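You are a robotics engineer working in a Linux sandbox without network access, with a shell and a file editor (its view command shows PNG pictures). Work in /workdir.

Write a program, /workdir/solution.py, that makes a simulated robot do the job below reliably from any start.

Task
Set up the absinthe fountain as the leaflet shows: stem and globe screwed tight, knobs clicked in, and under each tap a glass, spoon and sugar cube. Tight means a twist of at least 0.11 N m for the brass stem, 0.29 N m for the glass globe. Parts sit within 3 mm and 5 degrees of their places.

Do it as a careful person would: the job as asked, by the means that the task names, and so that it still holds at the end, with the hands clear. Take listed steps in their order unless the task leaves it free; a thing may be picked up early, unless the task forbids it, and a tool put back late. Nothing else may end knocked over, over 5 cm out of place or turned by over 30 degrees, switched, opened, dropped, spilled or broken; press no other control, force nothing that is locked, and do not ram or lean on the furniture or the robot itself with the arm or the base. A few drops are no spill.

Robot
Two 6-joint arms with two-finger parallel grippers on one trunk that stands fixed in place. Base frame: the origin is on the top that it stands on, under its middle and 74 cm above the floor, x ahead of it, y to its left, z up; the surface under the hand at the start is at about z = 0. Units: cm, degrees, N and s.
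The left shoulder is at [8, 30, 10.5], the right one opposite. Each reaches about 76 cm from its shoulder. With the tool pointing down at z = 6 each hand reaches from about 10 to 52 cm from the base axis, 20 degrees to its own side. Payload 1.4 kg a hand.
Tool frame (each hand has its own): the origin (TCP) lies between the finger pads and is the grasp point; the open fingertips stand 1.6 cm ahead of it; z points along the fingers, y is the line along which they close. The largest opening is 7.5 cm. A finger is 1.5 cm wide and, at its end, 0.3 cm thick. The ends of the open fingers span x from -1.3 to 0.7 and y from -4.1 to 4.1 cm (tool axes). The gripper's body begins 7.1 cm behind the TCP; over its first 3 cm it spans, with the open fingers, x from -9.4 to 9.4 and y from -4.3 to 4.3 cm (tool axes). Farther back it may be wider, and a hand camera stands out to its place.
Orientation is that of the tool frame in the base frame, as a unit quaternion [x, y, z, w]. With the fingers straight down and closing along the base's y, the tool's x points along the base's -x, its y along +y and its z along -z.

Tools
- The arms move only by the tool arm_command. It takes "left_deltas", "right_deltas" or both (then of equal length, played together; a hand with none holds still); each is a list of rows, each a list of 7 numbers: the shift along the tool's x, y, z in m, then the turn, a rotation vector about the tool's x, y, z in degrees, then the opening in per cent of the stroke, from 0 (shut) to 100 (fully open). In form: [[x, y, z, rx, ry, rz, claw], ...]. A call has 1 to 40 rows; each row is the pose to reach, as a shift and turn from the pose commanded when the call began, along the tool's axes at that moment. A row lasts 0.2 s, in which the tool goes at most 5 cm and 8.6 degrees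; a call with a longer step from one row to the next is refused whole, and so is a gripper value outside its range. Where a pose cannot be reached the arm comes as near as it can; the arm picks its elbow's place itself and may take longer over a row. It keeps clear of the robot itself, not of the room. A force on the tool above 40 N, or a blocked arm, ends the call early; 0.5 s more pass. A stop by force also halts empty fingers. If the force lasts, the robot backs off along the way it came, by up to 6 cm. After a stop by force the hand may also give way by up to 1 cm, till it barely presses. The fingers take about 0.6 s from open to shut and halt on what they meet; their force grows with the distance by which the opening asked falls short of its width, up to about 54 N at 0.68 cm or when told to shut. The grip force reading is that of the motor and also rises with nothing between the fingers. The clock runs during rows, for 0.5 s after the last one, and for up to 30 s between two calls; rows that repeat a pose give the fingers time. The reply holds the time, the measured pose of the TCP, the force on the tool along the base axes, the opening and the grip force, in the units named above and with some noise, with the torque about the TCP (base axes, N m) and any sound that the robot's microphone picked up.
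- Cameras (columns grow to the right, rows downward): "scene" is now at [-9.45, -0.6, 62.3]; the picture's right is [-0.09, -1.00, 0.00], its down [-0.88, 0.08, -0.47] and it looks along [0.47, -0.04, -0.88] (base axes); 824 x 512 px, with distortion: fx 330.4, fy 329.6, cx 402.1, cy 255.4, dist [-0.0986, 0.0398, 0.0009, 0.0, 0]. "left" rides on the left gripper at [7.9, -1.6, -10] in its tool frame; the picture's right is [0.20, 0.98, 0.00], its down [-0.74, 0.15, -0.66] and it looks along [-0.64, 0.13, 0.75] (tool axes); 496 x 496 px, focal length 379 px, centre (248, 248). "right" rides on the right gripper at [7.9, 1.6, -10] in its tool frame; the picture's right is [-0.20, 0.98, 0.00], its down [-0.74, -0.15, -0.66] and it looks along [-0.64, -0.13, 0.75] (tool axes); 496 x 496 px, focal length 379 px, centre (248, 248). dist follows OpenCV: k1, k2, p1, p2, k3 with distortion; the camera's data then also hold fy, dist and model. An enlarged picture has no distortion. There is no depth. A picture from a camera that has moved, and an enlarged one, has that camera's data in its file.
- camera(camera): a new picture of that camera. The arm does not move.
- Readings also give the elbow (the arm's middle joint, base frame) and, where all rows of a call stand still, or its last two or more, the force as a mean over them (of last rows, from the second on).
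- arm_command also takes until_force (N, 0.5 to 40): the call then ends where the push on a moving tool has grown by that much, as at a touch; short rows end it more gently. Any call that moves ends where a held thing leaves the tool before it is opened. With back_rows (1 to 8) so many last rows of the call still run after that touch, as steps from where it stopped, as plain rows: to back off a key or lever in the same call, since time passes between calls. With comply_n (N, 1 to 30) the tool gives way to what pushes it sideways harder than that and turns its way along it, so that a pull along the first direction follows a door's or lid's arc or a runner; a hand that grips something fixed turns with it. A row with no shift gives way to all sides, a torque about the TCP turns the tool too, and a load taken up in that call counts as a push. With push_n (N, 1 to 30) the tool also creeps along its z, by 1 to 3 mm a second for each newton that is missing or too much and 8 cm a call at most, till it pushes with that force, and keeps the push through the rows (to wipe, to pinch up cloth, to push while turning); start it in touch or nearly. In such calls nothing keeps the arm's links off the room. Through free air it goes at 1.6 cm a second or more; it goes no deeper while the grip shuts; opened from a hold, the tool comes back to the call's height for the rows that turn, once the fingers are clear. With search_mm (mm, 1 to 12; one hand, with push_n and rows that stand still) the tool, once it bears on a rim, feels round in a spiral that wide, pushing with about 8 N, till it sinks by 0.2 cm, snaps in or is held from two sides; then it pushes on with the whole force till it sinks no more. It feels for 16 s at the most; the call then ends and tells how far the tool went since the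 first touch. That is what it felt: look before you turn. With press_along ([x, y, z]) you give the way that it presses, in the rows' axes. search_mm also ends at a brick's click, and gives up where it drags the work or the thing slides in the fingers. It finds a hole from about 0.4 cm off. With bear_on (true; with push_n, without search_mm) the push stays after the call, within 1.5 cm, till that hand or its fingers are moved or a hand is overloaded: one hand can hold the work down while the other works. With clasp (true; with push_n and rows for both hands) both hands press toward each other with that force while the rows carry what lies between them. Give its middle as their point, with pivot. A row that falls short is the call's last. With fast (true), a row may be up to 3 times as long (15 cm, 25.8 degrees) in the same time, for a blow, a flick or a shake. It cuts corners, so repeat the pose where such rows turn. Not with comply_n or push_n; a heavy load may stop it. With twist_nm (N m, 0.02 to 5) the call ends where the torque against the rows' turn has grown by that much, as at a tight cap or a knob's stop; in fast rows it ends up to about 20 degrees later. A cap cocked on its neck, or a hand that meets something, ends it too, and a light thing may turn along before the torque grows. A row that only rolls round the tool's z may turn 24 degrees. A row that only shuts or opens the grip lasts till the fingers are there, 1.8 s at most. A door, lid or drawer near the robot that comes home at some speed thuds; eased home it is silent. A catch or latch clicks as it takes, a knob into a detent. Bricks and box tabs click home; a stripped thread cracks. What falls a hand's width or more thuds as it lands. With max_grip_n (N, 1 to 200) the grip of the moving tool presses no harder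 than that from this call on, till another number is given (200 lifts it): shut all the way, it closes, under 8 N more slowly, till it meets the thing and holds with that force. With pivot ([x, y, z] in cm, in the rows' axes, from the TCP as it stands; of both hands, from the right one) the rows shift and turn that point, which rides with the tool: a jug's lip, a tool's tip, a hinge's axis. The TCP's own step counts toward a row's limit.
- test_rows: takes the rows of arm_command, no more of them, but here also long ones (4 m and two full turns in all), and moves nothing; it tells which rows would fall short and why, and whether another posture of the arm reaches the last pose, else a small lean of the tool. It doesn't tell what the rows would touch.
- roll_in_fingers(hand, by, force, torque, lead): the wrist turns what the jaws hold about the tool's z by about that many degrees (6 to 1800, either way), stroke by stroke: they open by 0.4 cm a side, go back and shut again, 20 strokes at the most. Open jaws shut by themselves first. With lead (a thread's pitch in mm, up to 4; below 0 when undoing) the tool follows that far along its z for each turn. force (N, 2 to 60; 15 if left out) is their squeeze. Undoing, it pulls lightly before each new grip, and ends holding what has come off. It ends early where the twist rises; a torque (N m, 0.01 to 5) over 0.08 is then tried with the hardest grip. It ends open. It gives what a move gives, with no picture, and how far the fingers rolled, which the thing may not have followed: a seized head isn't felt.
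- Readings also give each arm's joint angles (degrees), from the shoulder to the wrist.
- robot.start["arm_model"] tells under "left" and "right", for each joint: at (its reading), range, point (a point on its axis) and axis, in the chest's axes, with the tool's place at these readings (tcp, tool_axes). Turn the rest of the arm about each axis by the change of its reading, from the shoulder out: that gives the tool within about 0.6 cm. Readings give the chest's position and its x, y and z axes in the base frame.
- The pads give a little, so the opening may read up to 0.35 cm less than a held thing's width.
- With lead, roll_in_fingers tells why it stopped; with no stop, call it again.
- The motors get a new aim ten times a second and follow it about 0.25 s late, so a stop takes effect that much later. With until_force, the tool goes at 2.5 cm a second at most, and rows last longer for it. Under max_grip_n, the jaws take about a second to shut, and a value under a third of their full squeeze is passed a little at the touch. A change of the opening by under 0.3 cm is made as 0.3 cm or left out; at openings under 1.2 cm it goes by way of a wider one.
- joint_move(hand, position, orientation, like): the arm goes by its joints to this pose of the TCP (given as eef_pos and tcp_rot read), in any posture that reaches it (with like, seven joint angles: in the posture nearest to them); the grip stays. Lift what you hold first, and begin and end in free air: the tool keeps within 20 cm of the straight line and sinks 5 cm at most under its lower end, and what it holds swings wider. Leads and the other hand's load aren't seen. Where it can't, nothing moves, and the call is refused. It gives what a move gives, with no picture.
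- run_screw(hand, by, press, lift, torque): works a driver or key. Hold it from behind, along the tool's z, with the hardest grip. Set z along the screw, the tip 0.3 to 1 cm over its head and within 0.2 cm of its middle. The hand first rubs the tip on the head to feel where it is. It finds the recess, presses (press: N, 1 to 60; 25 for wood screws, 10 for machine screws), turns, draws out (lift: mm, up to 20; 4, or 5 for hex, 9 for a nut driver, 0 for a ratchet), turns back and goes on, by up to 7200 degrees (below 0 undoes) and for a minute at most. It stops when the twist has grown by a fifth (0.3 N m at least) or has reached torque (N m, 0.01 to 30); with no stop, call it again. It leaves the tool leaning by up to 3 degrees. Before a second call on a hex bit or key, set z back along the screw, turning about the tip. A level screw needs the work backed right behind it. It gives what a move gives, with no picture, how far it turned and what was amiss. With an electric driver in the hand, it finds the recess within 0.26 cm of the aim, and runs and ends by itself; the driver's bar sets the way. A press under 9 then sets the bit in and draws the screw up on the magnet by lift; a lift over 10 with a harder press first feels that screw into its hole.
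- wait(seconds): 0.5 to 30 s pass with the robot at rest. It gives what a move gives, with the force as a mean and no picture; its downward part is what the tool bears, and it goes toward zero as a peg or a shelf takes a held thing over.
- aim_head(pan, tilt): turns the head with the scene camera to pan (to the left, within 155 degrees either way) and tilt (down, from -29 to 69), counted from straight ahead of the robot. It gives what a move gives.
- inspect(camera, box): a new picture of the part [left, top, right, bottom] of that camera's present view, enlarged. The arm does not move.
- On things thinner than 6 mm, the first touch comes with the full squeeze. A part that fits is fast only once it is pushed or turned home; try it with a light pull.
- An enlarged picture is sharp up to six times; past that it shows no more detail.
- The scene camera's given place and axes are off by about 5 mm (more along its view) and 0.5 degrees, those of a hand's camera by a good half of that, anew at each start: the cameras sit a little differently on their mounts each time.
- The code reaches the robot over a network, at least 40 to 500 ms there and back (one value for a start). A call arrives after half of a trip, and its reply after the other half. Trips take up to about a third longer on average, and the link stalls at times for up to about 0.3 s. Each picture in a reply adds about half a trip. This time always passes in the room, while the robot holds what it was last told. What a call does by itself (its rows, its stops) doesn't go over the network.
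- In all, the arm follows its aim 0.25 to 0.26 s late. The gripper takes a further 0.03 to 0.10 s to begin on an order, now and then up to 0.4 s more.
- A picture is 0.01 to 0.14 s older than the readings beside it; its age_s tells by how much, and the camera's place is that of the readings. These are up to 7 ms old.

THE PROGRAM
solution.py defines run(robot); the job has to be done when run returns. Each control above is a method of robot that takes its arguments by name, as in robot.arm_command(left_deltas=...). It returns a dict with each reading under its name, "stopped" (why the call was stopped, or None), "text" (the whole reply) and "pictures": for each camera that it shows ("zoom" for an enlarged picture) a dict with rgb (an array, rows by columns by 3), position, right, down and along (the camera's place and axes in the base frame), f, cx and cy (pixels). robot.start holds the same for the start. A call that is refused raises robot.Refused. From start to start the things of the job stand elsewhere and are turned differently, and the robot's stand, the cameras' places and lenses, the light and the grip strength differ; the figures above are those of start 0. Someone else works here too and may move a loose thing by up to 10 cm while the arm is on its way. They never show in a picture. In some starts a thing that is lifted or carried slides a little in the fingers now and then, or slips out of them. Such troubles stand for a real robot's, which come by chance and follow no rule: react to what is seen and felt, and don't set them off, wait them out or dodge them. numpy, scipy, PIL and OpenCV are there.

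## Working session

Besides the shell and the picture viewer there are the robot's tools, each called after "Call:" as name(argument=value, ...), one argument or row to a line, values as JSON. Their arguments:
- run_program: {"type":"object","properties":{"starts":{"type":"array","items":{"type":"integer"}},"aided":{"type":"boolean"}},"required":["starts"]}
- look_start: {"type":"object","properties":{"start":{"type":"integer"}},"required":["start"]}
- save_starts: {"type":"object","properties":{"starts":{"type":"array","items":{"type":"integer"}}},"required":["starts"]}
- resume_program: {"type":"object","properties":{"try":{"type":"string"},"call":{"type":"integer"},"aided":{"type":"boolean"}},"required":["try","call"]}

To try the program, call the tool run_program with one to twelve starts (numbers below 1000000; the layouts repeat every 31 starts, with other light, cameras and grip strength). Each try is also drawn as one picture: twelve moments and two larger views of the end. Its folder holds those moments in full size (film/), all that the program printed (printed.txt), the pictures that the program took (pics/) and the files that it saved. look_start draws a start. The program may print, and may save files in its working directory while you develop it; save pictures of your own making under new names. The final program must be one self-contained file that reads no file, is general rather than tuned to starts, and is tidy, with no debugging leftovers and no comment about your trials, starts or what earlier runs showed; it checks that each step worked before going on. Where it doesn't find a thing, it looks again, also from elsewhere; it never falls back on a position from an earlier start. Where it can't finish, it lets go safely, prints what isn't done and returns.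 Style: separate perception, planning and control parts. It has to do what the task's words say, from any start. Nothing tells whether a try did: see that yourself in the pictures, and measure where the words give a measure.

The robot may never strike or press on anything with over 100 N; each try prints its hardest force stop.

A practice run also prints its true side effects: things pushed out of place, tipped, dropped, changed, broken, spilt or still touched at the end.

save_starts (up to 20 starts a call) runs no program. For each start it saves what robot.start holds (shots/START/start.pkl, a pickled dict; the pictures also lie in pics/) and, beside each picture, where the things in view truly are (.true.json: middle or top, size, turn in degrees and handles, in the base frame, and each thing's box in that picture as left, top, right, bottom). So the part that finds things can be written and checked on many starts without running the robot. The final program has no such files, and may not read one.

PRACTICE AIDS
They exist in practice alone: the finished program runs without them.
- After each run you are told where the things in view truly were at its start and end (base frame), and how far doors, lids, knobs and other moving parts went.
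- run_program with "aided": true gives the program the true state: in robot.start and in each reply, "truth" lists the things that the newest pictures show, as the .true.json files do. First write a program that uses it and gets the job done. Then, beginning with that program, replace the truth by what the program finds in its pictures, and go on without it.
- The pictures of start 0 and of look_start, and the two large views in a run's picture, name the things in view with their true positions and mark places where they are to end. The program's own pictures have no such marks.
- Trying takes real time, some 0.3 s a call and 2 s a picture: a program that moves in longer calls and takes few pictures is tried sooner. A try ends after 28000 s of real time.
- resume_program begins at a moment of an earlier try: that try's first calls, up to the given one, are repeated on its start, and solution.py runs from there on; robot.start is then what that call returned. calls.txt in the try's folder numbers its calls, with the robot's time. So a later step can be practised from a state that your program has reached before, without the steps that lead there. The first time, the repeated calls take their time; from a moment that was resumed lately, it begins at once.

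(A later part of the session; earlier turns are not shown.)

```bash
cd /workdir && cat src/55_hands.py
```

```text
# ------------------------------------------------------------------------------------------------
# Control: looking, taking, carrying and letting go
# ------------------------------------------------------------------------------------------------

FINGER_PLAY = 0.09   # both fingers together may stand this far to one side


def slip(arm, down, across, turn):
    """Covariance of the held thing's pose if it may have slid between the pads, down and across, and turned."""
    up, skew = arm.present()[2, :3], turn * (0.04 if arm.grip.flat else 0.3)
    pads = inverse(arm.held.frame.pose) @ rot_y(math.degrees(math.atan2(up[0], up[2])))
    return scatter((across, FINGER_PLAY, down, skew, turn, skew), pads)


def far_apart(postures, count):
    """Some of the postures: a middling one, then each as far from those before as can be."""
    chosen = []
    for _ in range(min(count, len(postures))):
        apart = [norm(postures - q) for q in chosen] or [-norm(postures - postures.mean(0))]
        chosen.append(postures[np.min(apart, 0).argmax()])
    return chosen


class Hands:
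    """Moves things about, steered by the cameras."""

    def __init__(self, rig, planner, scout):
        self.rig, self.planner, self.scout = rig, planner, scout
        self.things, self.base = scout.things, scout.base
        self.calibrated, self.vouched = set(), set()   # arms; things that were found again in the same place

    # Looking

    def views(self, arm, points):
        """New views of some points: the head's, enlarged round them, and the hand's."""
        rig = self.rig
        rig.face(points.mean(0))
        views = [rig.head_view(rig.head_frame(), points), rig.hand_view(arm)]
        return [view for view in views if view]

    def look(self, arm, wanted, views):
        """Fits the wanted things, and with them the hand's true pose, to the views."""
        arm.loosen()
        arm.lens.reset(spread=(0.02, 0.05))
        fit = Fit([(view, thing) for view in views for thing in wanted], self.things)
        arm.learn()
        arm.lens.reset(arm.lens.expected)
        for frame in fit.frames:
            if any(thing.frame.rides_on(frame) for thing in wanted) and frame is not arm.frame:
                frame.reset(spread=frame.posterior + 0.002 * frame.covariance)
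        return fit

    def calibrate(self, arm):
        """Finds the hand camera's place from the fingers, and the arm's errors from views of a landmark."""
        landmark, q = self.planner.landmark(arm)
        if landmark.frame.parent is None and landmark is not self.base:
            stand(landmark, landmark.pose, 0.3, 3)
        fingers, misses = [], 0
        for posture in far_apart(q, 5):
            self.travel(arm, posture, opening=OPENING)
            arm.lens.reset(arm.lens.pose, (0.3, 0.25))
            view = self.rig.hand_view(arm)
            view.blockers = [arm.palm]
            if Fit([(view, arm.fingers())]).traces:
                fingers.append(to_twist(inverse(arm.mount) @ arm.lens.pose))
            arm.lens.reset(arm.mount @ from_twist(np.median(fingers or [np.zeros(6)], 0)))
            view.blockers += [arm.fingers()] + self.rig.other(arm).body()
            fit = self.look(arm, [landmark], [view] if landmark is self.base else self.views(arm, landmark.corners()))
            misses += not fit.traces
            if misses == 2:
                raise Lost(landmark)
        self.calibrated.add(arm)

    def look_in_hand(self, arm, guides=(), points=None):
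        """Finds how the held thing sits in the fingers, among the things that guide it.

        The hand's view alone first tells whether it has slid; for the clear globe one view is too little.
        """
        thing, frame = arm.held, arm.held.frame
        if arm.width < arm.grip.width / 2:
            raise Lost(thing)
        views = self.views(arm, thing.corners() if points is None else points)
        settling, sliding = slip(arm, 0.08, 0.04, 1.2), slip(arm, 0.3, 0.15, 5)
        frame.reset(arm.seat[0], arm.seat[1] + settling)
        if thing.kind != "globe" and (Fit([(views[-1], thing)], self.things).support(thing) < 0.55
                                      or gap(frame.pose, arm.seat[0])[0] > 0.3):
            fitted = frame.pose
            revise(views[-1:], thing, self.things, sliding)
            if frame.pose is not fitted or gap(frame.pose, arm.seat[0])[0] > 0.3:
                arm.seat = frame.pose, sliding / 2
        frame.reset(arm.seat[0], arm.seat[1] + settling)
        self.look(arm, [*guides, thing], views)
        for guide in guides:
            self.confirm(guide, views, 0.4 if guide is self.base else 0.25)
        fitted = frame.pose
        borne, seen = revise(views, thing, self.things, sliding)
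        if frame.pose is not fitted or not guides:
            arm.seat = frame.pose, frame.covariance
        if borne < 0.3 and seen > 1:
            raise Setback(f"the {thing.kind} is not seen in the hand")

    def measure(self, thing):
        """Measures a thing on the table from two sides. Returns how well the hand's views bear it out."""
        arm, postures = self.planner.vantage(thing.middle, thing)
        self.bring_out(arm)
        stand(thing, thing.pose, 2, 8)
        by_head, by_hand = [], []
        for posture in far_apart(postures[:15], 2):
            self.travel(arm, posture, opening=OPENING)
            *by_head, view = self.views(arm, thing.corners())
            self.look(arm, [thing], by_head + [view])
            by_hand.append(view.detach())
        if thing.kind == "globe":
            turn_over(by_hand + by_head, thing, self.things)
        revise(by_hand + by_head, thing, self.things, askew(thing))
        borne, seen = agreement(by_hand, thing, self.things)
        return borne if seen > 0.3 else 1

    def close_views(self, thing, guides):
        """Enlarged views of a part on the fountain from two sides, by a hand's camera."""
        arm, postures = self.planner.vantage(thing.middle, thing)
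        self.bring_out(arm)
        views = []
        for posture in far_apart(postures, 2):
            self.travel(arm, posture, opening=OPENING)
            self.look(arm, guides, [self.rig.hand_view(arm)])
            views += [view.detach() for view in [self.rig.hand_view(arm, thing.corners(), 4)] if view]
        return views

    def confirm(self, thing, views, least=0.4):
        """Makes sure that views which take in a thing show it where it is thought to be."""
        borne, seen = agreement(views, thing, self.things)
        if seen > 0.25 and borne < least:
            raise Lost(thing)

    # Moving

    def travel(self, arm, goal, level=False, opening=None, pace=1.0):
        """Goes to a posture by a clear way; `level` keeps the held thing upright where it can."""
        load = upright = None
        widths = np.linspace(arm.width, arm.width if opening is None else opening, 3)
        if arm.held:
            load = apply(arm.held.frame.pose, arm.held.shape.skin)
            upright = arm.held.frame.pose[:3, 2] if level else None
        search = functools.partial(self.planner.space(arm, arm.held, False).path, arm.q, goal, widths, load)
        legs = search(upright) or (search() if level else None)
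        if legs is None:
            arm.snags.append(goal)
            raise Setback(f"the {arm.name} arm has no clear way")
        self.rig.follow(arm, legs, pace, 3, opening)

    def park(self, arm):
        if norm(arm.q - PARKED) > 8:
            self.travel(arm, PARKED)

    def bring_out(self, arm):
        """Makes an arm ready to work."""
        self.park(self.rig.other(arm))
        if arm not in self.calibrated:
            self.calibrate(arm)

    def rise(self, arm, height):
        """Lifts the hand straight up by this much, or as far as that leads into the clear."""
        q = arm.solve(shift(0, 0, np.arange(0, height + 0.1, 0.5)) @ arm.present())
        load = arm.held and apply(arm.held.frame.pose, arm.held.shape.skin)
        gaps = self.planner.space(arm, arm.held, False).clearance(q, arm.width, load)
        free = np.append(gaps >= min(gaps[0] - 0.3, 1), False).argmin()
        if free > 1 and arm.room(q[1]) > 0:
            self.rig.follow(arm, [q[:free]], 0.3)

    def reach(self, thing, hold, guides=()):
        """Brings the open fingers round a thing."""
        arm, grip, grasp = hold
        self.travel(arm, arm.solve(thing.pose @ grasp @ shift(0, 0, -grip.back)), opening=grip.opening)
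        arm.grip = grip
        views = self.views(arm, thing.corners())
        if guides:
            self.look(arm, [*guides, thing], views)
            self.confirm(self.base, views)
            self.confirm(thing, views, 0.3)
        else:
            stand(thing, thing.pose, 0.4, 5)
            if self.look(arm, [thing], views).support(thing) < 0.5 and thing not in self.vouched:
                raise Lost(thing)
            self.vouched.discard(thing)
        self.rig.glide(arm, thing.pose @ grasp @ shift(0, 0, -grip.back / 2))
        arm.engaged = True
        self.rig.glide(arm, thing.pose @ grasp, 0.25, 0.1)
        if grip.press:
            self.rig.glide(arm, thing.pose @ grasp @ shift(0, 0, grip.press), 0.15)

    def shut_on(self, thing, hold):
        arm, grip, _ = hold
        self.rig.grip(arm, 0, grip.force)
        if not -0.6 < arm.width - grip.width < 0.42:
            raise Lost(thing)

    def take(self, thing, hold, lift=LIFT + 0.4, guides=()):
        """Takes a thing and lifts it."""
        arm = hold.arm
        self.reach(thing, hold, guides)
        self.shut_on(thing, hold)
        arm.held, arm.source = thing, thing.pose
        skew = 0 if hold.grip.flat else 1
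        miss = to_twist(inverse(arm.present()) @ thing.pose @ hold.grasp) * [1, 0, 1, skew, 1, skew]
        thing.frame.parent = arm.frame
        thing.frame.reset(from_twist(miss) @ inverse(hold.grasp))
        arm.seat = thing.frame.pose, slip(arm, 0.13, 0.13, 1.5 if thing.kind == "globe" else 3)
        self.rig.glide(arm, shift(0, 0, lift) @ arm.present(), within=0.4)
        self.look_in_hand(arm)

    def carry(self, arm, goal):
        """Carries the held thing to above the handiest of a goal's poses, and returns that one."""
        thing = arm.held
        grasp = inverse(thing.frame.pose)
        costs = self.planner.goal_costs(self.planner.space(arm, thing), arm.grip, goal, grasp[None], True)[0]
        if np.isinf(costs).all():
            raise Setback(f"the {thing.kind} cannot be put in place as it is held")
        goal = goal.only(costs.argmin())
        level = thing.kind in ("glass", "globe") and lean(thing.pose) < 20
        self.travel(arm, arm.solve(shift(0, 0, goal.lift) @ goal.pose @ grasp), level, pace=0.7)
        return goal

    def line_up(self, arm, goal, height, guides, within=0.08):
        """Brings the held thing to this height straight above its goal, as the cameras show it."""
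        thing = arm.held
        for attempt in range(8):
            points = np.vstack([thing.corners(), apply(goal.pose, thing.shape.corners)])
            self.look_in_hand(arm, guides, points)
            aim = shift(0, 0, height) @ goal.pose
            miss = norm((thing.position - aim[:3, 3]) * [1, 1, 0.3])
            if miss < within * (1 + attempt / 5) and gap(thing.pose, aim)[1] < 1.2 + attempt / 8:
                return
            self.rig.glide(arm, aim @ inverse(thing.frame.pose), 0.25, 0.06)
        raise Setback(f"the {thing.kind} could not be lined up")

    def lower(self, arm, goal, height):
        self.rig.glide(arm, shift(0, 0, height) @ goal.pose @ inverse(arm.held.frame.pose), 0.15, 0.08)

    def height_over(self, arm, goal):
        return arm.held.position[2] - goal.pose[2, 3]

    def feel_in(self, arm, goal, rim, enough):
        """Lowers the held thing into a close fit, circling under a light push wherever it catches."""
        seat = goal.pose @ inverse(arm.held.frame.pose)
        self.rig.glide(arm, shift(0, 0, rim - 0.15) @ seat, 0.15)
        angles, radius, lead = np.linspace(0, 4 * np.pi, 17)[1:], 0.1, 0
        while radius < 0.6:
            before = self.height_over(arm, goal)
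            if before < enough:
                return self.rig.relax(arm)
            radii = radius * np.minimum(np.minimum(angles, angles[-1] - angles) / 2, 1)
            heights = np.maximum(before - lead * angles / angles[-1], 0)
            postures = arm.solve(shift(radii * np.cos(angles), radii * np.sin(angles), heights) @ seat)
            self.rig.rows(arm, arm.pressing(postures, arm.held.position, 2), touching=True)
            sunk = before - self.height_over(arm, goal)
            radius, lead = (0.06, min(2 * sunk, 0.6)) if sunk > 0.07 else (radius + 0.12, 0)
            if sunk > 0.07 and before - sunk < rim - 0.25:
                seat = shift(0, 0, sunk - before) @ arm.present()
        raise Setback(f"the {arm.held.kind} did not go in")

    def let_go(self, arm, pose=None):
        """Opens the fingers and draws the hand back. What it held is taken to rest at `pose`."""
        if arm.held:
            stand(arm.held, arm.held.pose if pose is None else pose, 0.25, 4)
        opening = min(OPENING, max(arm.grip.opening, arm.width + 0.8 * (arm.opening == 0)))
        self.rig.rows(arm, [self.rig.aim(arm)] * 3, np.linspace(arm.width, opening, 4)[1:])
        arm.held = None
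        q = arm.solve(arm.present() @ shift(0, 0, -np.linspace(0, arm.grip.back + 0.3, 10)))
        self.rig.follow(arm, [q[:max(2, np.append(arm.room(q) > -1, False).argmin())]], 0.3)
        arm.engaged = False

    def abandon(self, arm):
        """Lowers the held thing onto whatever is under it, and lets go."""
        q = arm.solve(shift(0, 0, -np.arange(0, 40, 0.3)) @ arm.present())
        load = apply(arm.held.frame.pose, arm.held.shape.skin)
        free = np.append(self.planner.space(arm, arm.held, False).clearance(q, arm.width, load) > 0.1, False).argmin()
        if free > 1:
            self.rig.follow(arm, [q[:free]], 0.3)
        self.let_go(arm)

    def set_down(self, arm, goal, guides=(), height=0.03):
        """Lowers the held thing onto its goal and lets go."""
        self.line_up(arm, goal, 0.7, guides, 0.08 if guides else 0.4)
        self.lower(arm, goal, height)
        self.let_go(arm, goal.pose)

    def bring(self, thing, goal):
        """Carries a thing to above its goal, setting it down and taking it anew where that is needed."""
        for _ in range(12):
            arm = next((arm for arm in self.rig.arms if arm.held is thing), None)
            if arm is None:
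                self.scout.keep_watch()
            route = self.planner.route(thing, goal) or self.planner.imagine(caution=-1).route(thing, goal)
            if route is None:
                break
            if arm:
                where = self.carry(arm, route.first_stop)
                if route.first_stop is goal:
                    return arm, where
                self.set_down(arm, where)
                arm.mishaps.append(arm.q)
            else:
                ready = route.hold.arm in self.calibrated
                self.bring_out(route.hold.arm)
                if ready:
                    self.take(thing, route.hold)
        raise Setback(f"no way was found to bring the {thing.kind} to its place")

    def hold_on(self, things):
        """The handiest hold on one of some things that stay about where they are, its arm made ready."""
        options = [(*self.planner.hold(thing, GRIPS[thing.kind][0]), thing) for thing in things]
        _, hold, thing = min(options, key=lambda option: option[0])
        if hold is None:
            raise Setback(f"the {thing.kind} cannot be reached")
        self.bring_out(hold.arm)
        return thing, hold

    def swing(self, crossarm, knobs, guides):
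        """Takes the crossarm by a knob and swings it in line with the base."""
        knob, hold = self.hold_on(knobs)
        arm, base = hold.arm, self.base
        crossarm.frame.reset(spread=FREEDOM["crossarm"])
        self.reach(knob, hold, guides)
        self.rig.grip(arm, 0, 15)
        for _ in range(5):
            crossarm.frame.reset(spread=scatter((0.02, 0.02, 0.02, 0.1, 0.1, 1)))
            self.look(arm, guides, self.views(arm, crossarm.corners()))
            back = rot_z(-heading(crossarm.frame.pose[:3, 0]))
            if gap(back, np.eye(4))[1] < 0.4:
                break
            self.rig.glide(arm, base.pose @ back @ inverse(base.pose) @ arm.present(), 0.15, 0.05)
            crossarm.frame.reset(back @ crossarm.frame.pose, FREEDOM["crossarm"])
        self.let_go(arm)
        return arm

    def click(self, knob, guides):
        """Pushes a knob home, harder and harder till it snaps."""
        hold = self.planner.push(knob)
        if hold is None:
            raise Setback("the knob cannot be pushed")
        rig, arm, hover = self.rig, hold.arm, HOVER * (hold.grip is PUSH)
        self.bring_out(arm)
        self.reach(knob, hold, guides)
        touch = shift(0, 0, -hover) @ knob.pose @ hold.grasp
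        if hover:
            rig.glide(arm, touch, 0.15)
        else:
            self.shut_on(knob, hold)
        q, snaps = arm.solve(touch), rig.snaps
        for force in range(8, 37, 4):
            if rig.snaps == snaps:
                rig.ease(arm, arm.pressing(q, knob.position, force))
        rig.ease(arm, q)
        if hover:
            rig.glide(arm, shift(0, 0, 2 * hover) @ touch, 0.15)
        self.let_go(arm)
        return arm

    def screw(self, thing, torque, guides):
        """Turns a part down its thread stroke by stroke, till it holds against this torque."""
        hold, span = self.planner.stroke(thing)
        if hold is None:
            raise Setback(f"the {thing.kind} cannot be turned")
        rig, arm = self.rig, hold.arm
        self.bring_out(arm)
        self.reach(thing, hold, guides)
        stroke = arm.solve(thing.pose @ rot_z(-np.linspace(0, span, span // 5 + 1)) @ hold.grasp)
        seated = False
        for _ in range(5 * 360 // span):
            self.shut_on(thing, hold)
            if not seated:
                seated = rig.rows(arm, list(stroke[1:]), touching=True, twist_nm=0.08)["stopped"]
            elif self.tighten(thing, hold, span, torque):
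                self.let_go(arm)
                return arm
            else:
                seated = False
            back = stroke[norm(stroke - arm.q).argmin()::-1]
            rig.grip(arm, hold.grip.opening)
            rig.rows(arm, [*back, back[-1], back[-1]], touching=True)
        raise Setback(f"the {thing.kind} did not come tight")

    def tighten(self, thing, hold, span, torque):
        """Twists a gripped part harder and harder, without pushing it aside, till the wrist reads this torque."""
        arm, _, grasp = hold
        axis, readings = apply(thing.pose, grasp[2, 3] * UP), [0]
        for twist in np.arange(0.3, 3.5, 0.1):
            angle = -heading((inverse(thing.pose) @ arm.present() @ inverse(grasp))[:3, 0])
            q = arm.solve(thing.pose @ rot_z(-angle) @ grasp)
            if angle > span or min(readings[-2:]) >= torque:
                break
            readings.append(self.rig.ease(arm, arm.pressing(q, axis, 5, twist))[arm.name + "_torque"][2])
        self.rig.ease(arm, arm.pressing(q, axis, 0, 0.2))
        return min(readings[-2:]) >= torque
```

Call:
run_program(
  starts=[99,100,101,102,103,104],
  aided=false,
)

```text
start 99: the program ran to its end; ended at 1693 s after 774 calls; force stops 0; side effects: none; picture: runs/061_start99/film.png
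truly, at the start (base frame, cm): marble base middle [29.9, 18.0, 2.6], turned -94.0 degrees; brass crossarm middle [52.6, -12.8, 1.5], turned -164.0 degrees; brass lid middle [29.4, 61.1, 1.9], turned -78.0 degrees; absinthe glass middle [12.2, 17.8, 5.0], turned 169.0 degrees; slotted spoon middle [44.1, 10.3, 1.7], turned -7.0 degrees; sugar cube middle [43.4, 37.4, 1.2], turned -90.0 degrees; absinthe glass middle [23.5, 49.1, 5.0], turned -62.0 degrees; slotted spoon middle [49.8, 9.6, 1.7], turned -7.0 degrees; sugar cube middle [43.8, 33.1, 1.2], turned -80.0 degrees; brass stem middle [18.1, -5.4, 1.5], turned 19.0 degrees; green tap knob middle [30.6, -0.9, 0.9], turned -108.0 degrees; green tap knob middle [34.3, -8.1, 0.9], turned -40.0 degrees; sugar dish middle [43.6, 35.2, 0.4], turned -85.0 degrees; spoon rest middle [47.1, 11.3, 0.8], turned -97.0 degrees; fountain leaflet middle [63.6, 22.0, 13.3], turned -90.0 degrees; small wooden block middle [40.5, -1.5, 1.0], turned 0.0 degrees
truly, at the end (base frame, cm): marble base middle [29.9, 18.0, 2.6], turned -94.0 degrees; brass crossarm middle [29.9, 18.0, 17.7], turned -93.0 degrees; brass lid middle [29.9, 18.0, 31.5], turned -151.0 degrees; absinthe glass middle [29.3, 8.2, 7.1], turned 129.0 degrees; slotted spoon middle [32.9, 27.6, 12.3], turned 87.0 degrees; sugar cube middle [30.4, 27.7, 13.2], turned 177.0 degrees; absinthe glass middle [30.6, 27.9, 7.1], turned -118.0 degrees; slotted spoon middle [31.6, 8.0, 12.3], turned 86.0 degrees; sugar cube middle [29.2, 8.2, 13.2], turned 86.0 degrees; brass stem middle [29.9, 18.0, 12.2], turned 150.0 degrees; green tap knob middle [30.4, 25.5, 19.0], turned 102.0 degrees; green tap knob middle [29.5, 10.5, 19.0], turned 126.0 degrees; glass globe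 middle [29.9, 18.0, 24.8], turned -26.0 degrees
Setback: the stem is not where it was
[65]   ^ at fill>insert>bring>take>glide>follow>_rows>rows
[70] look again ['stem']
[80] still missing []
stem@203 glass@229 glass@262 spoon@295 spoon@322 [354] examine cube
[360]   -> False [0.35 0.79] None
Setback: the cube is not quite in its place
[360]   ^ at fill
cube@381 cube@416 crossarm@470 knob@521 [576] examine crossarm
[583]   -> False [0.07 1.88] None
knob@583 crossarm@600 Setback: the globe is not where it was
[618]   ^ at fill>insert>bring>carry>travel>follow>_rows>rows
[621] look again ['globe']
[631] still missing []
globe@746 lid@772 The fountain is set up.

END calls 774 real 1510s cpu 300s sim None

start 100: the program ran to its end; ended at 1846 s after 966 calls; force stops 0; side effects: none; picture: runs/061_start100/film.png
truly, at the start (base frame, cm): marble base middle [32.6, -18.8, 2.6], turned -90.0 degrees; brass crossarm middle [31.0, -55.5, 1.5], turned -168.0 degrees; brass lid middle [33.5, 19.5, 1.9], turned 158.0 degrees; absinthe glass middle [21.1, 0.3, 5.0], turned 22.0 degrees; slotted spoon middle [42.9, -26.9, 1.7], turned -11.0 degrees; sugar cube middle [44.8, -4.7, 1.2], turned -82.0 degrees; absinthe glass middle [20.6, 16.6, 5.0], turned -95.0 degrees; slotted spoon middle [48.6, -27.9, 1.7], turned -11.0 degrees; sugar cube middle [45.8, -8.9, 1.2], turned -72.0 degrees; green tap knob middle [14.7, -20.3, 0.9], turned -130.0 degrees; green tap knob middle [21.3, -30.0, 0.9], turned 19.0 degrees; glass globe middle [38.9, 8.5, 5.6], turned 178.0 degrees; spoon rest middle [46.0, -26.1, 0.8], turned -101.0 degrees; cocktail pick middle [37.5, 41.0, 6.9], turned 90.0 degrees; cocktail pick middle [41.5, 41.0, 6.9], turned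 90.0 degrees; cocktail pick middle [33.5, 41.0, 6.9], turned 90.0 degrees
truly, at the end (base frame, cm): marble base middle [32.5, -18.7, 2.6], turned -90.0 degrees; brass crossarm middle [32.5, -18.7, 17.7], turned -90.0 degrees; brass lid middle [32.4, -18.7, 31.5], turned 117.0 degrees; absinthe glass middle [32.6, -8.9, 7.1], turned 18.0 degrees; slotted spoon middle [30.0, -28.5, 12.3], turned -90.0 degrees; sugar cube middle [32.5, -28.6, 13.2], turned 180.0 degrees; absinthe glass middle [32.6, -28.5, 7.1], turned -154.0 degrees; slotted spoon middle [30.2, -8.9, 12.3], turned -90.0 degrees; sugar cube middle [32.6, -9.0, 13.2], turned -90.0 degrees; brass stem middle [32.5, -18.7, 12.2], turned -99.0 degrees; green tap knob middle [32.5, -11.2, 19.0], turned 105.0 degrees; green tap knob middle [32.5, -26.2, 19.0], turned -111.0 degrees; glass globe middle [32.5, -18.7, 24.8], turned 128.0 degrees
stem@181 glass@217 glass@248 spoon@279 [315] examine spoon
[321]   -> False [0.21 0.09] None
Setback: the spoon is not quite in its place
[321]   ^ at fill
[352] examine glass
[359]   -> True [0.15 0.35] None
[359] examine spoon
[365]   -> False [0.3  0.35] None
Setback: the spoon is not quite in its place
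[365]   ^ at fill
[398] examine glass
[405]   -> True [0.12 0.48] None
[405] examine spoon
[411]   -> True [0.12 0.46] None
spoon@411 Setback: the base is not where it was
[430]   ^ at fill>insert>line_up>look_in_hand>confirm
cube@451 [491] examine cube
[497]   -> False [0.28 0.73] None
Setback: the cube is not quite in its place
[497]   ^ at fill
cube@520 crossarm@573 knob@685 [765] examine crossarm
[772]   -> False [0.05 1.47] None
knob@772 crossarm@790 globe@919 [958] examine cube
[964]   -> True [0.13 1.03] None
lid@964 The fountain is set up.

END calls 966 real 1794s cpu 438s sim None

start 101: the program ran to its end; ended at 4169 s after 1355 calls; force stops 0; side effects: none; picture: runs/061_start101/film.png
truly, at the start (base frame, cm): marble base middle [32.7, 11.1, 2.6], turned -89.0 degrees; brass crossarm middle [42.3, -26.2, 1.5], turned 78.0 degrees; brass lid middle [28.5, 56.0, 1.9], turned -22.0 degrees; absinthe glass middle [19.7, 12.6, 5.0], turned -107.0 degrees; slotted spoon middle [43.1, 1.6, 1.7], turned 0.0 degrees; sugar cube middle [47.2, 22.1, 1.2], turned -88.0 degrees; absinthe glass middle [19.5, 44.7, 5.0], turned -75.0 degrees; slotted spoon middle [48.9, 1.6, 1.7], turned 0.0 degrees; sugar cube middle [47.7, 17.7, 1.2], turned -78.0 degrees; brass stem middle [15.6, -2.5, 1.5], turned 60.0 degrees; green tap knob middle [23.8, -12.0, 0.9], turned -147.0 degrees; green tap knob middle [42.3, 11.5, 0.9], turned -156.0 degrees; glass globe middle [34.5, 39.5, 5.6], turned -32.0 degrees; sugar dish middle [47.5, 19.9, 0.4], turned -83.0 degrees; small wooden block middle [40.5, -11.5, 1.0], turned 0.0 degrees; spoon rest middle [46.0, 2.9, 0.8], turned -90.0 degrees
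truly, at the end (base frame, cm): marble base middle [32.7, 11.1, 2.6], turned -89.0 degrees; brass crossarm middle [42.3, -26.2, 1.5], turned 78.0 degrees; brass lid middle [28.5, 56.0, 1.9], turned -22.0 degrees; absinthe glass middle [32.8, 1.3, 7.1], turned -99.0 degrees; slotted spoon middle [27.2, 6.6, 2.2], turned -108.0 degrees; sugar cube middle [47.2, 22.1, 1.2], turned -88.0 degrees; absinthe glass middle [32.5, 20.9, 7.1], turned -84.0 degrees; slotted spoon middle [30.0, 20.8, 12.3], turned -89.0 degrees; sugar cube middle [47.7, 17.7, 1.2], turned -78.0 degrees; brass stem middle [32.7, 11.1, 12.2], turned -116.0 degrees; green tap knob middle [23.8, -12.0, 0.9], turned -147.0 degrees; green tap knob middle [42.3, 11.5, 0.9], turned -156.0 degrees; glass globe middle [34.5, 39.5, 5.6], turned -32.0 degrees
stem@174 [216] examine glass
[233]   -> False [0.28 0.11] None
Setback: the glass is not quite in its place
[233]   ^ at fill
glass@261 glass@298 Setback: the spoon is not where it was
[345]   ^ at fill>insert>bring>take>reach
[345] look again ['spoon']
[423] still missing ['spoon']
[461] examine spoon
[468]   -> False [0.28 1.79] None
Setback: the spoon is not quite in its place
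[468]   ^ at fill
[468] look again ['spoon']
[528] still missing ['spoon']
[566] examine stem
[573]   -> True [0.09 0.09] None
spoon@573 [573] look again ['spoon']
[633] still missing ['spoon']
Setback: no spoon was found
[633]   ^ at find_all
[633] look again ['spoon']
[689] still missing []
[743] examine spoon
[749]   -> False None None
spoon@749 [749] look again ['spoon']
[825] still missing ['spoon']
Setback: no spoon was found
[825]   ^ at find_all
[825] look again ['spoon']
[894] still missing ['spoon']
Setback: no spoon was found
[894]   ^ at find_all
[894] look again ['spoon']
[961] still missing ['spoon']
Setback: no spoon was found
[961]   ^ at find_all
[961] look again ['spoon']
[1044] still missing ['spoon']
Setback: no spoon was found
[1044]   ^ at find_all
[1044] look again ['spoon']
[1108] still missing ['spoon']
Setback: no spoon was found
[1108]   ^ at find_all
[1108] look again ['spoon']
[1178] still missing ['spoon']
Setback: no spoon was found
[1178]   ^ at find_all
[1178] look again ['spoon']
[1244] still missing ['spoon']
Setback: no spoon was found
[1244]   ^ at find_all
[1244] look again ['spoon']
[1316] still missing ['spoon']
Setback: no spoon was found
[1316]   ^ at find_all
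[1316] look again ['spoon']
[1342] still missing []
Setback: no way was found to bring the spoon to its place
[1344]   ^ at fill>insert>bring
Setback: no way was found to bring the spoon to its place
[1346]   ^ at fill>insert>bring
Setback: no way was found to bring the spoon to its place
[1348]   ^ at fill>insert>bring
Setback: no way was found to bring the spoon to its place
[1350]   ^ at fill>insert>bring
Setback: no way was found to bring the spoon to its place
[1352]   ^ at fill>insert>bring
Setback: no way was found to bring the spoon to its place
[1354]   ^ at fill>insert>bring
Not done: spoon, cube, cube, crossarm, knob, knob, globe, lid

END calls 1355 real 3066s cpu 1010s sim 4168.6

start 102: the program ran to its end; ended at 1804 s after 828 calls; force stops 0; side effects: none; picture: runs/061_start102/film.png
truly, at the start (base frame, cm): marble base middle [15.4, 2.3, 2.6], turned -88.0 degrees; brass crossarm middle [44.8, -38.4, 1.5], turned 88.0 degrees; brass lid middle [40.4, 37.1, 1.9], turned -64.0 degrees; absinthe glass middle [27.6, -0.1, 5.0], turned -155.0 degrees; slotted spoon middle [41.4, -9.5, 1.7], turned 22.0 degrees; sugar cube middle [47.6, 15.5, 1.2], turned -97.0 degrees; absinthe glass middle [15.0, 22.0, 5.0], turned 74.0 degrees; slotted spoon middle [46.8, -7.4, 1.7], turned 22.0 degrees; sugar cube middle [47.5, 11.1, 1.2], turned -87.0 degrees; brass stem middle [28.7, -11.3, 1.5], turned -136.0 degrees; green tap knob middle [29.4, -31.8, 0.9], turned -61.0 degrees; green tap knob middle [22.1, -25.3, 0.9], turned -95.0 degrees; glass globe middle [32.6, 12.7, 5.6], turned -29.0 degrees; small wooden block middle [40.5, -21.5, 1.0], turned 0.0 degrees; spoon rest middle [43.6, -7.2, 0.8], turned -68.0 degrees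; sugar dish middle [47.6, 13.3, 0.4], turned -92.0 degrees
truly, at the end (base frame, cm): marble base middle [15.4, 2.2, 2.6], turned -89.0 degrees; brass crossarm middle [15.4, 2.2, 17.7], turned -87.0 degrees; brass lid middle [15.3, 2.2, 31.5], turned -143.0 degrees; absinthe glass middle [15.1, 12.0, 7.1], turned -150.0 degrees; slotted spoon middle [17.5, 11.9, 12.3], turned 91.0 degrees; sugar cube middle [15.6, -7.7, 13.2], turned -89.0 degrees; absinthe glass middle [15.7, -7.6, 7.1], turned 60.0 degrees; slotted spoon middle [18.1, -7.5, 12.3], turned 92.0 degrees; sugar cube middle [15.2, 11.9, 13.2], turned 1.0 degrees; brass stem middle [15.4, 2.2, 12.2], turned -133.0 degrees; green tap knob middle [15.7, -5.3, 19.0], turned -78.0 degrees; green tap knob middle [15.0, 9.7, 19.0], turned -62.0 degrees; glass globe middle [15.4, 2.2, 24.8], turned -65.0 degrees
stem@209 glass@250 glass@293 spoon@327 spoon@368 cube@414 cube@459 crossarm@508 knob@571 [626] examine crossarm
[632]   -> False [0.05 3.22] None
knob@632 crossarm@653 globe@796 lid@826 The fountain is set up.

END calls 828 real 1564s cpu 272s sim None

start 103: the program ran to its end; ended at 1678 s after 853 calls; force stops 0; side effects: none; picture: runs/061_start103/film.png
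truly, at the start (base frame, cm): marble base middle [32.1, 2.1, 2.6], turned -85.0 degrees; brass crossarm middle [47.0, -32.7, 1.5], turned 170.0 degrees; brass lid middle [43.5, 20.7, 1.9], turned 91.0 degrees; absinthe glass middle [24.0, 23.9, 5.0], turned 120.0 degrees; slotted spoon middle [43.3, -10.0, 1.7], turned -1.0 degrees; sugar cube middle [47.6, 10.6, 1.2], turned -93.0 degrees; absinthe glass middle [10.1, 7.9, 5.0], turned -110.0 degrees; slotted spoon middle [49.1, -10.1, 1.7], turned -1.0 degrees; sugar cube middle [47.7, 6.2, 1.2], turned -83.0 degrees; brass stem middle [15.1, -12.8, 1.5], turned -98.0 degrees; green tap knob middle [29.6, -29.3, 0.9], turned 84.0 degrees; green tap knob middle [25.3, -17.6, 0.9], turned 167.0 degrees; glass globe middle [25.1, 36.0, 5.6], turned 16.0 degrees; small wooden block middle [40.5, -21.5, 1.0], turned 0.0 degrees; spoon rest middle [46.2, -8.7, 0.8], turned -91.0 degrees; sugar dish middle [47.6, 8.4, 0.4], turned -88.0 degrees
truly, at the end (base frame, cm): marble base middle [32.1, 2.1, 2.6], turned -85.0 degrees; brass crossarm middle [32.1, 2.2, 17.7], turned -84.0 degrees; brass lid middle [32.2, 2.2, 31.5], turned 63.0 degrees; absinthe glass middle [31.2, 11.8, 7.1], turned 125.0 degrees; slotted spoon middle [29.0, 11.7, 12.3], turned -85.0 degrees; sugar cube middle [31.4, 11.8, 13.2], turned -85.0 degrees; absinthe glass middle [33.0, -7.6, 7.1], turned -153.0 degrees; slotted spoon middle [30.6, -7.8, 12.3], turned -86.0 degrees; sugar cube middle [33.1, -7.5, 13.2], turned -85.0 degrees; brass stem middle [32.1, 2.1, 12.2], turned -147.0 degrees; green tap knob middle [31.3, 9.6, 19.0], turned -124.0 degrees; green tap knob middle [32.8, -5.3, 19.0], turned -68.0 degrees; glass globe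 middle [32.1, 2.1, 24.8], turned -37.0 degrees
stem@206 glass@239 glass@275 [307] examine glass
[314]   -> True [0.1  0.16] None
[314] examine spoon
[320]   -> True [0.1  0.46] None
spoon@320 Setback: the spoon could not be lined up
[379]   ^ at fill>insert>line_up
spoon@395 cube@427 [464] examine cube
[471]   -> False [0.28 1.02] None
Setback: the cube is not quite in its place
[471]   ^ at fill
cube@505 crossarm@548 knob@609 [675] examine crossarm
[682]   -> False [0.05 1.35] None
knob@682 crossarm@703 globe@821 lid@851 The fountain is set up.

END calls 853 real 1526s cpu 320s sim None

start 104: the program ran to its end; ended at 3385 s after 1299 calls; force stops 0; side effects: none; picture: runs/061_start104/film.png
truly, at the start (base frame, cm): marble base middle [23.2, -50.1, 2.6], turned 0.0 degrees; brass crossarm middle [12.1, -72.8, 1.5], turned 146.0 degrees; brass lid middle [53.3, -18.5, 1.9], turned 2.0 degrees; absinthe glass middle [28.3, -8.3, 5.0], turned -173.0 degrees; sugar cube middle [41.4, -29.5, 1.2], turned -63.0 degrees; absinthe glass middle [21.3, -34.8, 5.0], turned -119.0 degrees; slotted spoon middle [49.5, -57.5, 1.7], turned 1.0 degrees; sugar cube middle [43.7, -33.2, 1.2], turned -53.0 degrees; brass stem middle [31.9, -65.3, 1.5], turned 175.0 degrees; green tap knob middle [23.8, -90.4, 0.9], turned 73.0 degrees; green tap knob middle [13.8, -61.0, 0.9], turned -143.0 degrees; glass globe middle [26.3, -19.4, 5.6], turned -164.0 degrees; sugar dish middle [42.6, -31.4, 0.4], turned -58.0 degrees; black stand middle [29.5, 35.0, 1.6], turned -90.0 degrees; cocktail pick middle [41.5, 11.0, 6.9], turned 90.0 degrees; cocktail pick middle [37.5, 11.0, 6.9], turned 90.0 degrees
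truly, at the end (base frame, cm): marble base middle [23.2, -50.1, 2.6], turned 0.0 degrees; brass crossarm middle [12.1, -72.8, 1.5], turned 146.0 degrees; brass lid middle [53.3, -18.5, 1.9], turned 2.0 degrees; absinthe glass middle [14.2, -46.5, 7.5], turned 131.0 degrees; slotted spoon middle [32.9, -52.5, 12.3], turned 0.0 degrees; sugar cube middle [41.4, -29.5, 1.2], turned -63.0 degrees; absinthe glass middle [33.0, -50.2, 7.1], turned -106.0 degrees; slotted spoon middle [16.8, -51.6, 2.5], turned -26.0 degrees; sugar cube middle [43.7, -33.2, 1.2], turned -53.0 degrees; brass stem middle [23.2, -50.1, 12.2], turned -170.0 degrees; green tap knob middle [13.8, -61.0, 0.9], turned -143.0 degrees; glass globe middle [26.3, -19.4, 5.6], turned -164.0 degrees
[42] look again ['crossarm', 'knob']
[157] still missing []
stem@257 glass@300 glass@328 Setback: the spoon is not where it was
[373]   ^ at fill>insert>bring>take>shut_on
[375] look again ['spoon']
[386] still missing []
spoon@416 Setback: the spoon is not where it was
[429]   ^ at fill>insert>bring>take>shut_on
[431] look again ['spoon']
[455] still missing []
Setback: no way was found to bring the spoon to its place
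[475]   ^ at fill>insert>bring
Setback: the spoon is not where it was
[500]   ^ at fill>insert>bring>take>reach
[500] look again ['spoon']
[574] still missing ['spoon']
Setback: no spoon was found
[574]   ^ at find_all
[574] look again ['spoon']
[635] still missing ['spoon']
Setback: no spoon was found
[635]   ^ at find_all
[635] look again ['spoon']
[700] still missing ['spoon']
Setback: no spoon was found
[700]   ^ at find_all
[700] look again ['spoon']
[770] still missing ['spoon']
Setback: no spoon was found
[770]   ^ at find_all
[770] look again ['spoon']
[840] still missing ['spoon']
Setback: no spoon was found
[840]   ^ at find_all
[840] look again ['spoon']
[902] still missing ['spoon']
Setback: no spoon was found
[902]   ^ at find_all
[902] look again ['spoon']
[963] still missing ['spoon']
Setback: no spoon was found
[963]   ^ at find_all
[963] look again ['spoon']
[1034] still missing ['spoon']
Setback: no spoon was found
[1034]   ^ at find_all
[1034] look again ['spoon']
[1101] still missing ['spoon']
Setback: no spoon was found
[1101]   ^ at find_all
[1101] look again ['spoon']
[1161] still missing ['spoon']
Setback: no spoon was found
[1161]   ^ at find_all
[1161] look again ['spoon']
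[1231] still missing ['spoon']
Setback: no spoon was found
[1231]   ^ at find_all
[1231] look again ['spoon']
[1298] still missing ['spoon']
Setback: no spoon was found
[1298]   ^ at find_all
Not done: spoon, cube, cube, crossarm, knob, knob, globe, lid

END calls 1299 real 2796s cpu 1081s sim 3384.4
```

View /workdir/runs/061_start101/film.png

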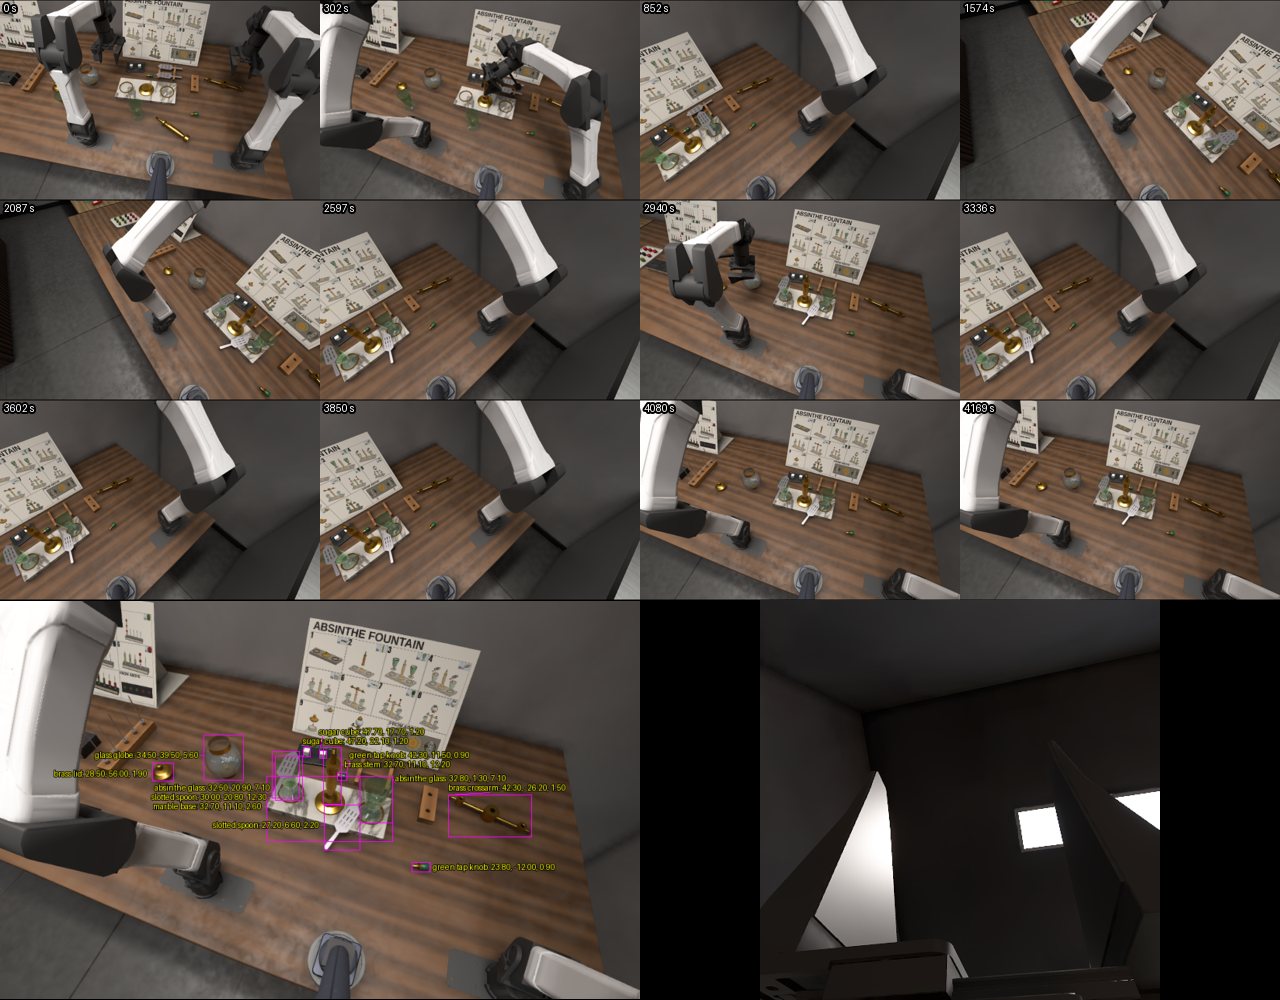

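```bash
cd /workdir && cat lg.sh && W=170 ./lg.sh 061_start101 0 30 | head -70; W=170 ./lg.sh 061_start101 298 350 | head -90
```

```text
#!/bin/bash
# lg.sh run from to [pattern to drop]
awk -v a=$2 -v b=$3 '{ if (match($0,/^\[[0-9]+\]/)) n=substr($0,2,RLENGTH-2)+0; if (n>=a && n<=b) print }' runs/$1/log.txt | grep -v -E "${4:-cand|agree}" | cut -c1-${W:-200}
[4] == PLACE stem cpu 1
[10]    fit 0.6s base 0.80 mv 0.47,2.0;
[24]    fit 0.2s rest 0.54 mv 0.12,0.1;
[298]    fit 1.2s base 0.79/0.77 mv 0.01,0.1; stem 0.68/0.74 mv 0.02,0.1; glass 0.72/0.00 mv 0.02,0.1; glass 0.69/0.72 mv 0.09,0.2; tool [ 0.07 -0.01 -0.03 -0.04 -0.16 -0
[298]     revise stem 0.66 seen 1.48 MOVED 0.00,0.1 
[298]     revise glass 0.72 seen 1.00 MOVED 0.00,0.1 
[298]     revise glass 0.71 seen 1.65 MOVED 0.00,0.1 
[298]
        REVIEW
        stem [0.01 0.02 0.04]0.2
        glass [-0.03  0.07 -0.  ]0.1
        glass [ 0.   -0.08  0.  ]0.1
[298] == PLACE spoon cpu 117
[300] park left
[301] take spoon[43.   2.5  1.7] right tilt 24 at [-0.  -7.2  0.8]
[301] reach spoon[43.   2.5  1.7] right tilt 24 at [-0.  -7.2  0.8] 
[304]    fit 0.5s spoon 0.76/0.74 mv 0.06,0.1; tool [ 0.05 -0.07  0.03  0.07 -0.1   0.13]
[311]    width 0.88
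[315]    fit 0.1s spoon 0.59 mv 0.16,0.7;
[315]    fit 0.3s spoon 0.70/0.59 mv 0.12,0.7; tool [-0.04 -0.    0.   -0.04  0.13 -0.1 ]
[315]     revise spoon 0.66 seen 1.30   w 0.88
[315] carry right goal[32.7  2.2 12.2]
[316] set_down right goal[32.7  2.2 12.2]
[316] line_up right goal[32.7  2.2 12.2] 0.70  0.40
[318]    fit 0.1s spoon 0.54 mv 0.15,0.6;
[318]     revise spoon 0.55 seen 0.41   w 0.88
[318]    fit 0.1s spoon 0.00/0.50 mv 0.34,1.6; tool [ 0.  0. -0.  0. -0.  0.]
[318]     revise spoon 0.52 seen 0.39   w 0.88
[325]    fit 0.2s spoon 0.66 mv 0.28,2.2;
[325]    fit 0.3s spoon 0.64/0.66 mv 0.35,2.2; tool [ 0.13  0.01  0.01 -0.05  0.05 -0.15]
[325]     revise spoon 0.67 seen 0.46   w 0.88
[332]    fit 0.1s spoon 0.61 mv 0.05,0.3;
[332]    fit 0.1s spoon 0.00/0.61 mv 0.05,0.3; tool [-0.  0.  0.  0. -0. -0.]
[332]     revise spoon 0.63 seen 0.40   w 0.88
[332] lower right goal[32.7  2.2 12.2] 0.03
[337] let_go right 
[341] park right
[342] take spoon[30.3  2.1 12.3] left tilt 24 at [-0.  -7.2  0.8]
[342] reach spoon[30.3  2.1 12.3] left tilt 24 at [-0.  -7.2  0.8] 
[345]    fit 0.4s spoon 0.47/0.00 mv 0.45,3.7; tool [ 0.  0. -0.  0. -0.  0.]
[345]   ^ at fill>insert>bring>take>reach
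[345] SETBACK the spoon is not where it was
[345] == PLACE spoon cpu 129
[345] look again ['spoon']
[347]     revise spoon 0.00 seen 0.00  
[348]     revise spoon 0.00 seen 0.00  
[348] rise left 
[349] park left
[350] rise right 
[350] park right
```

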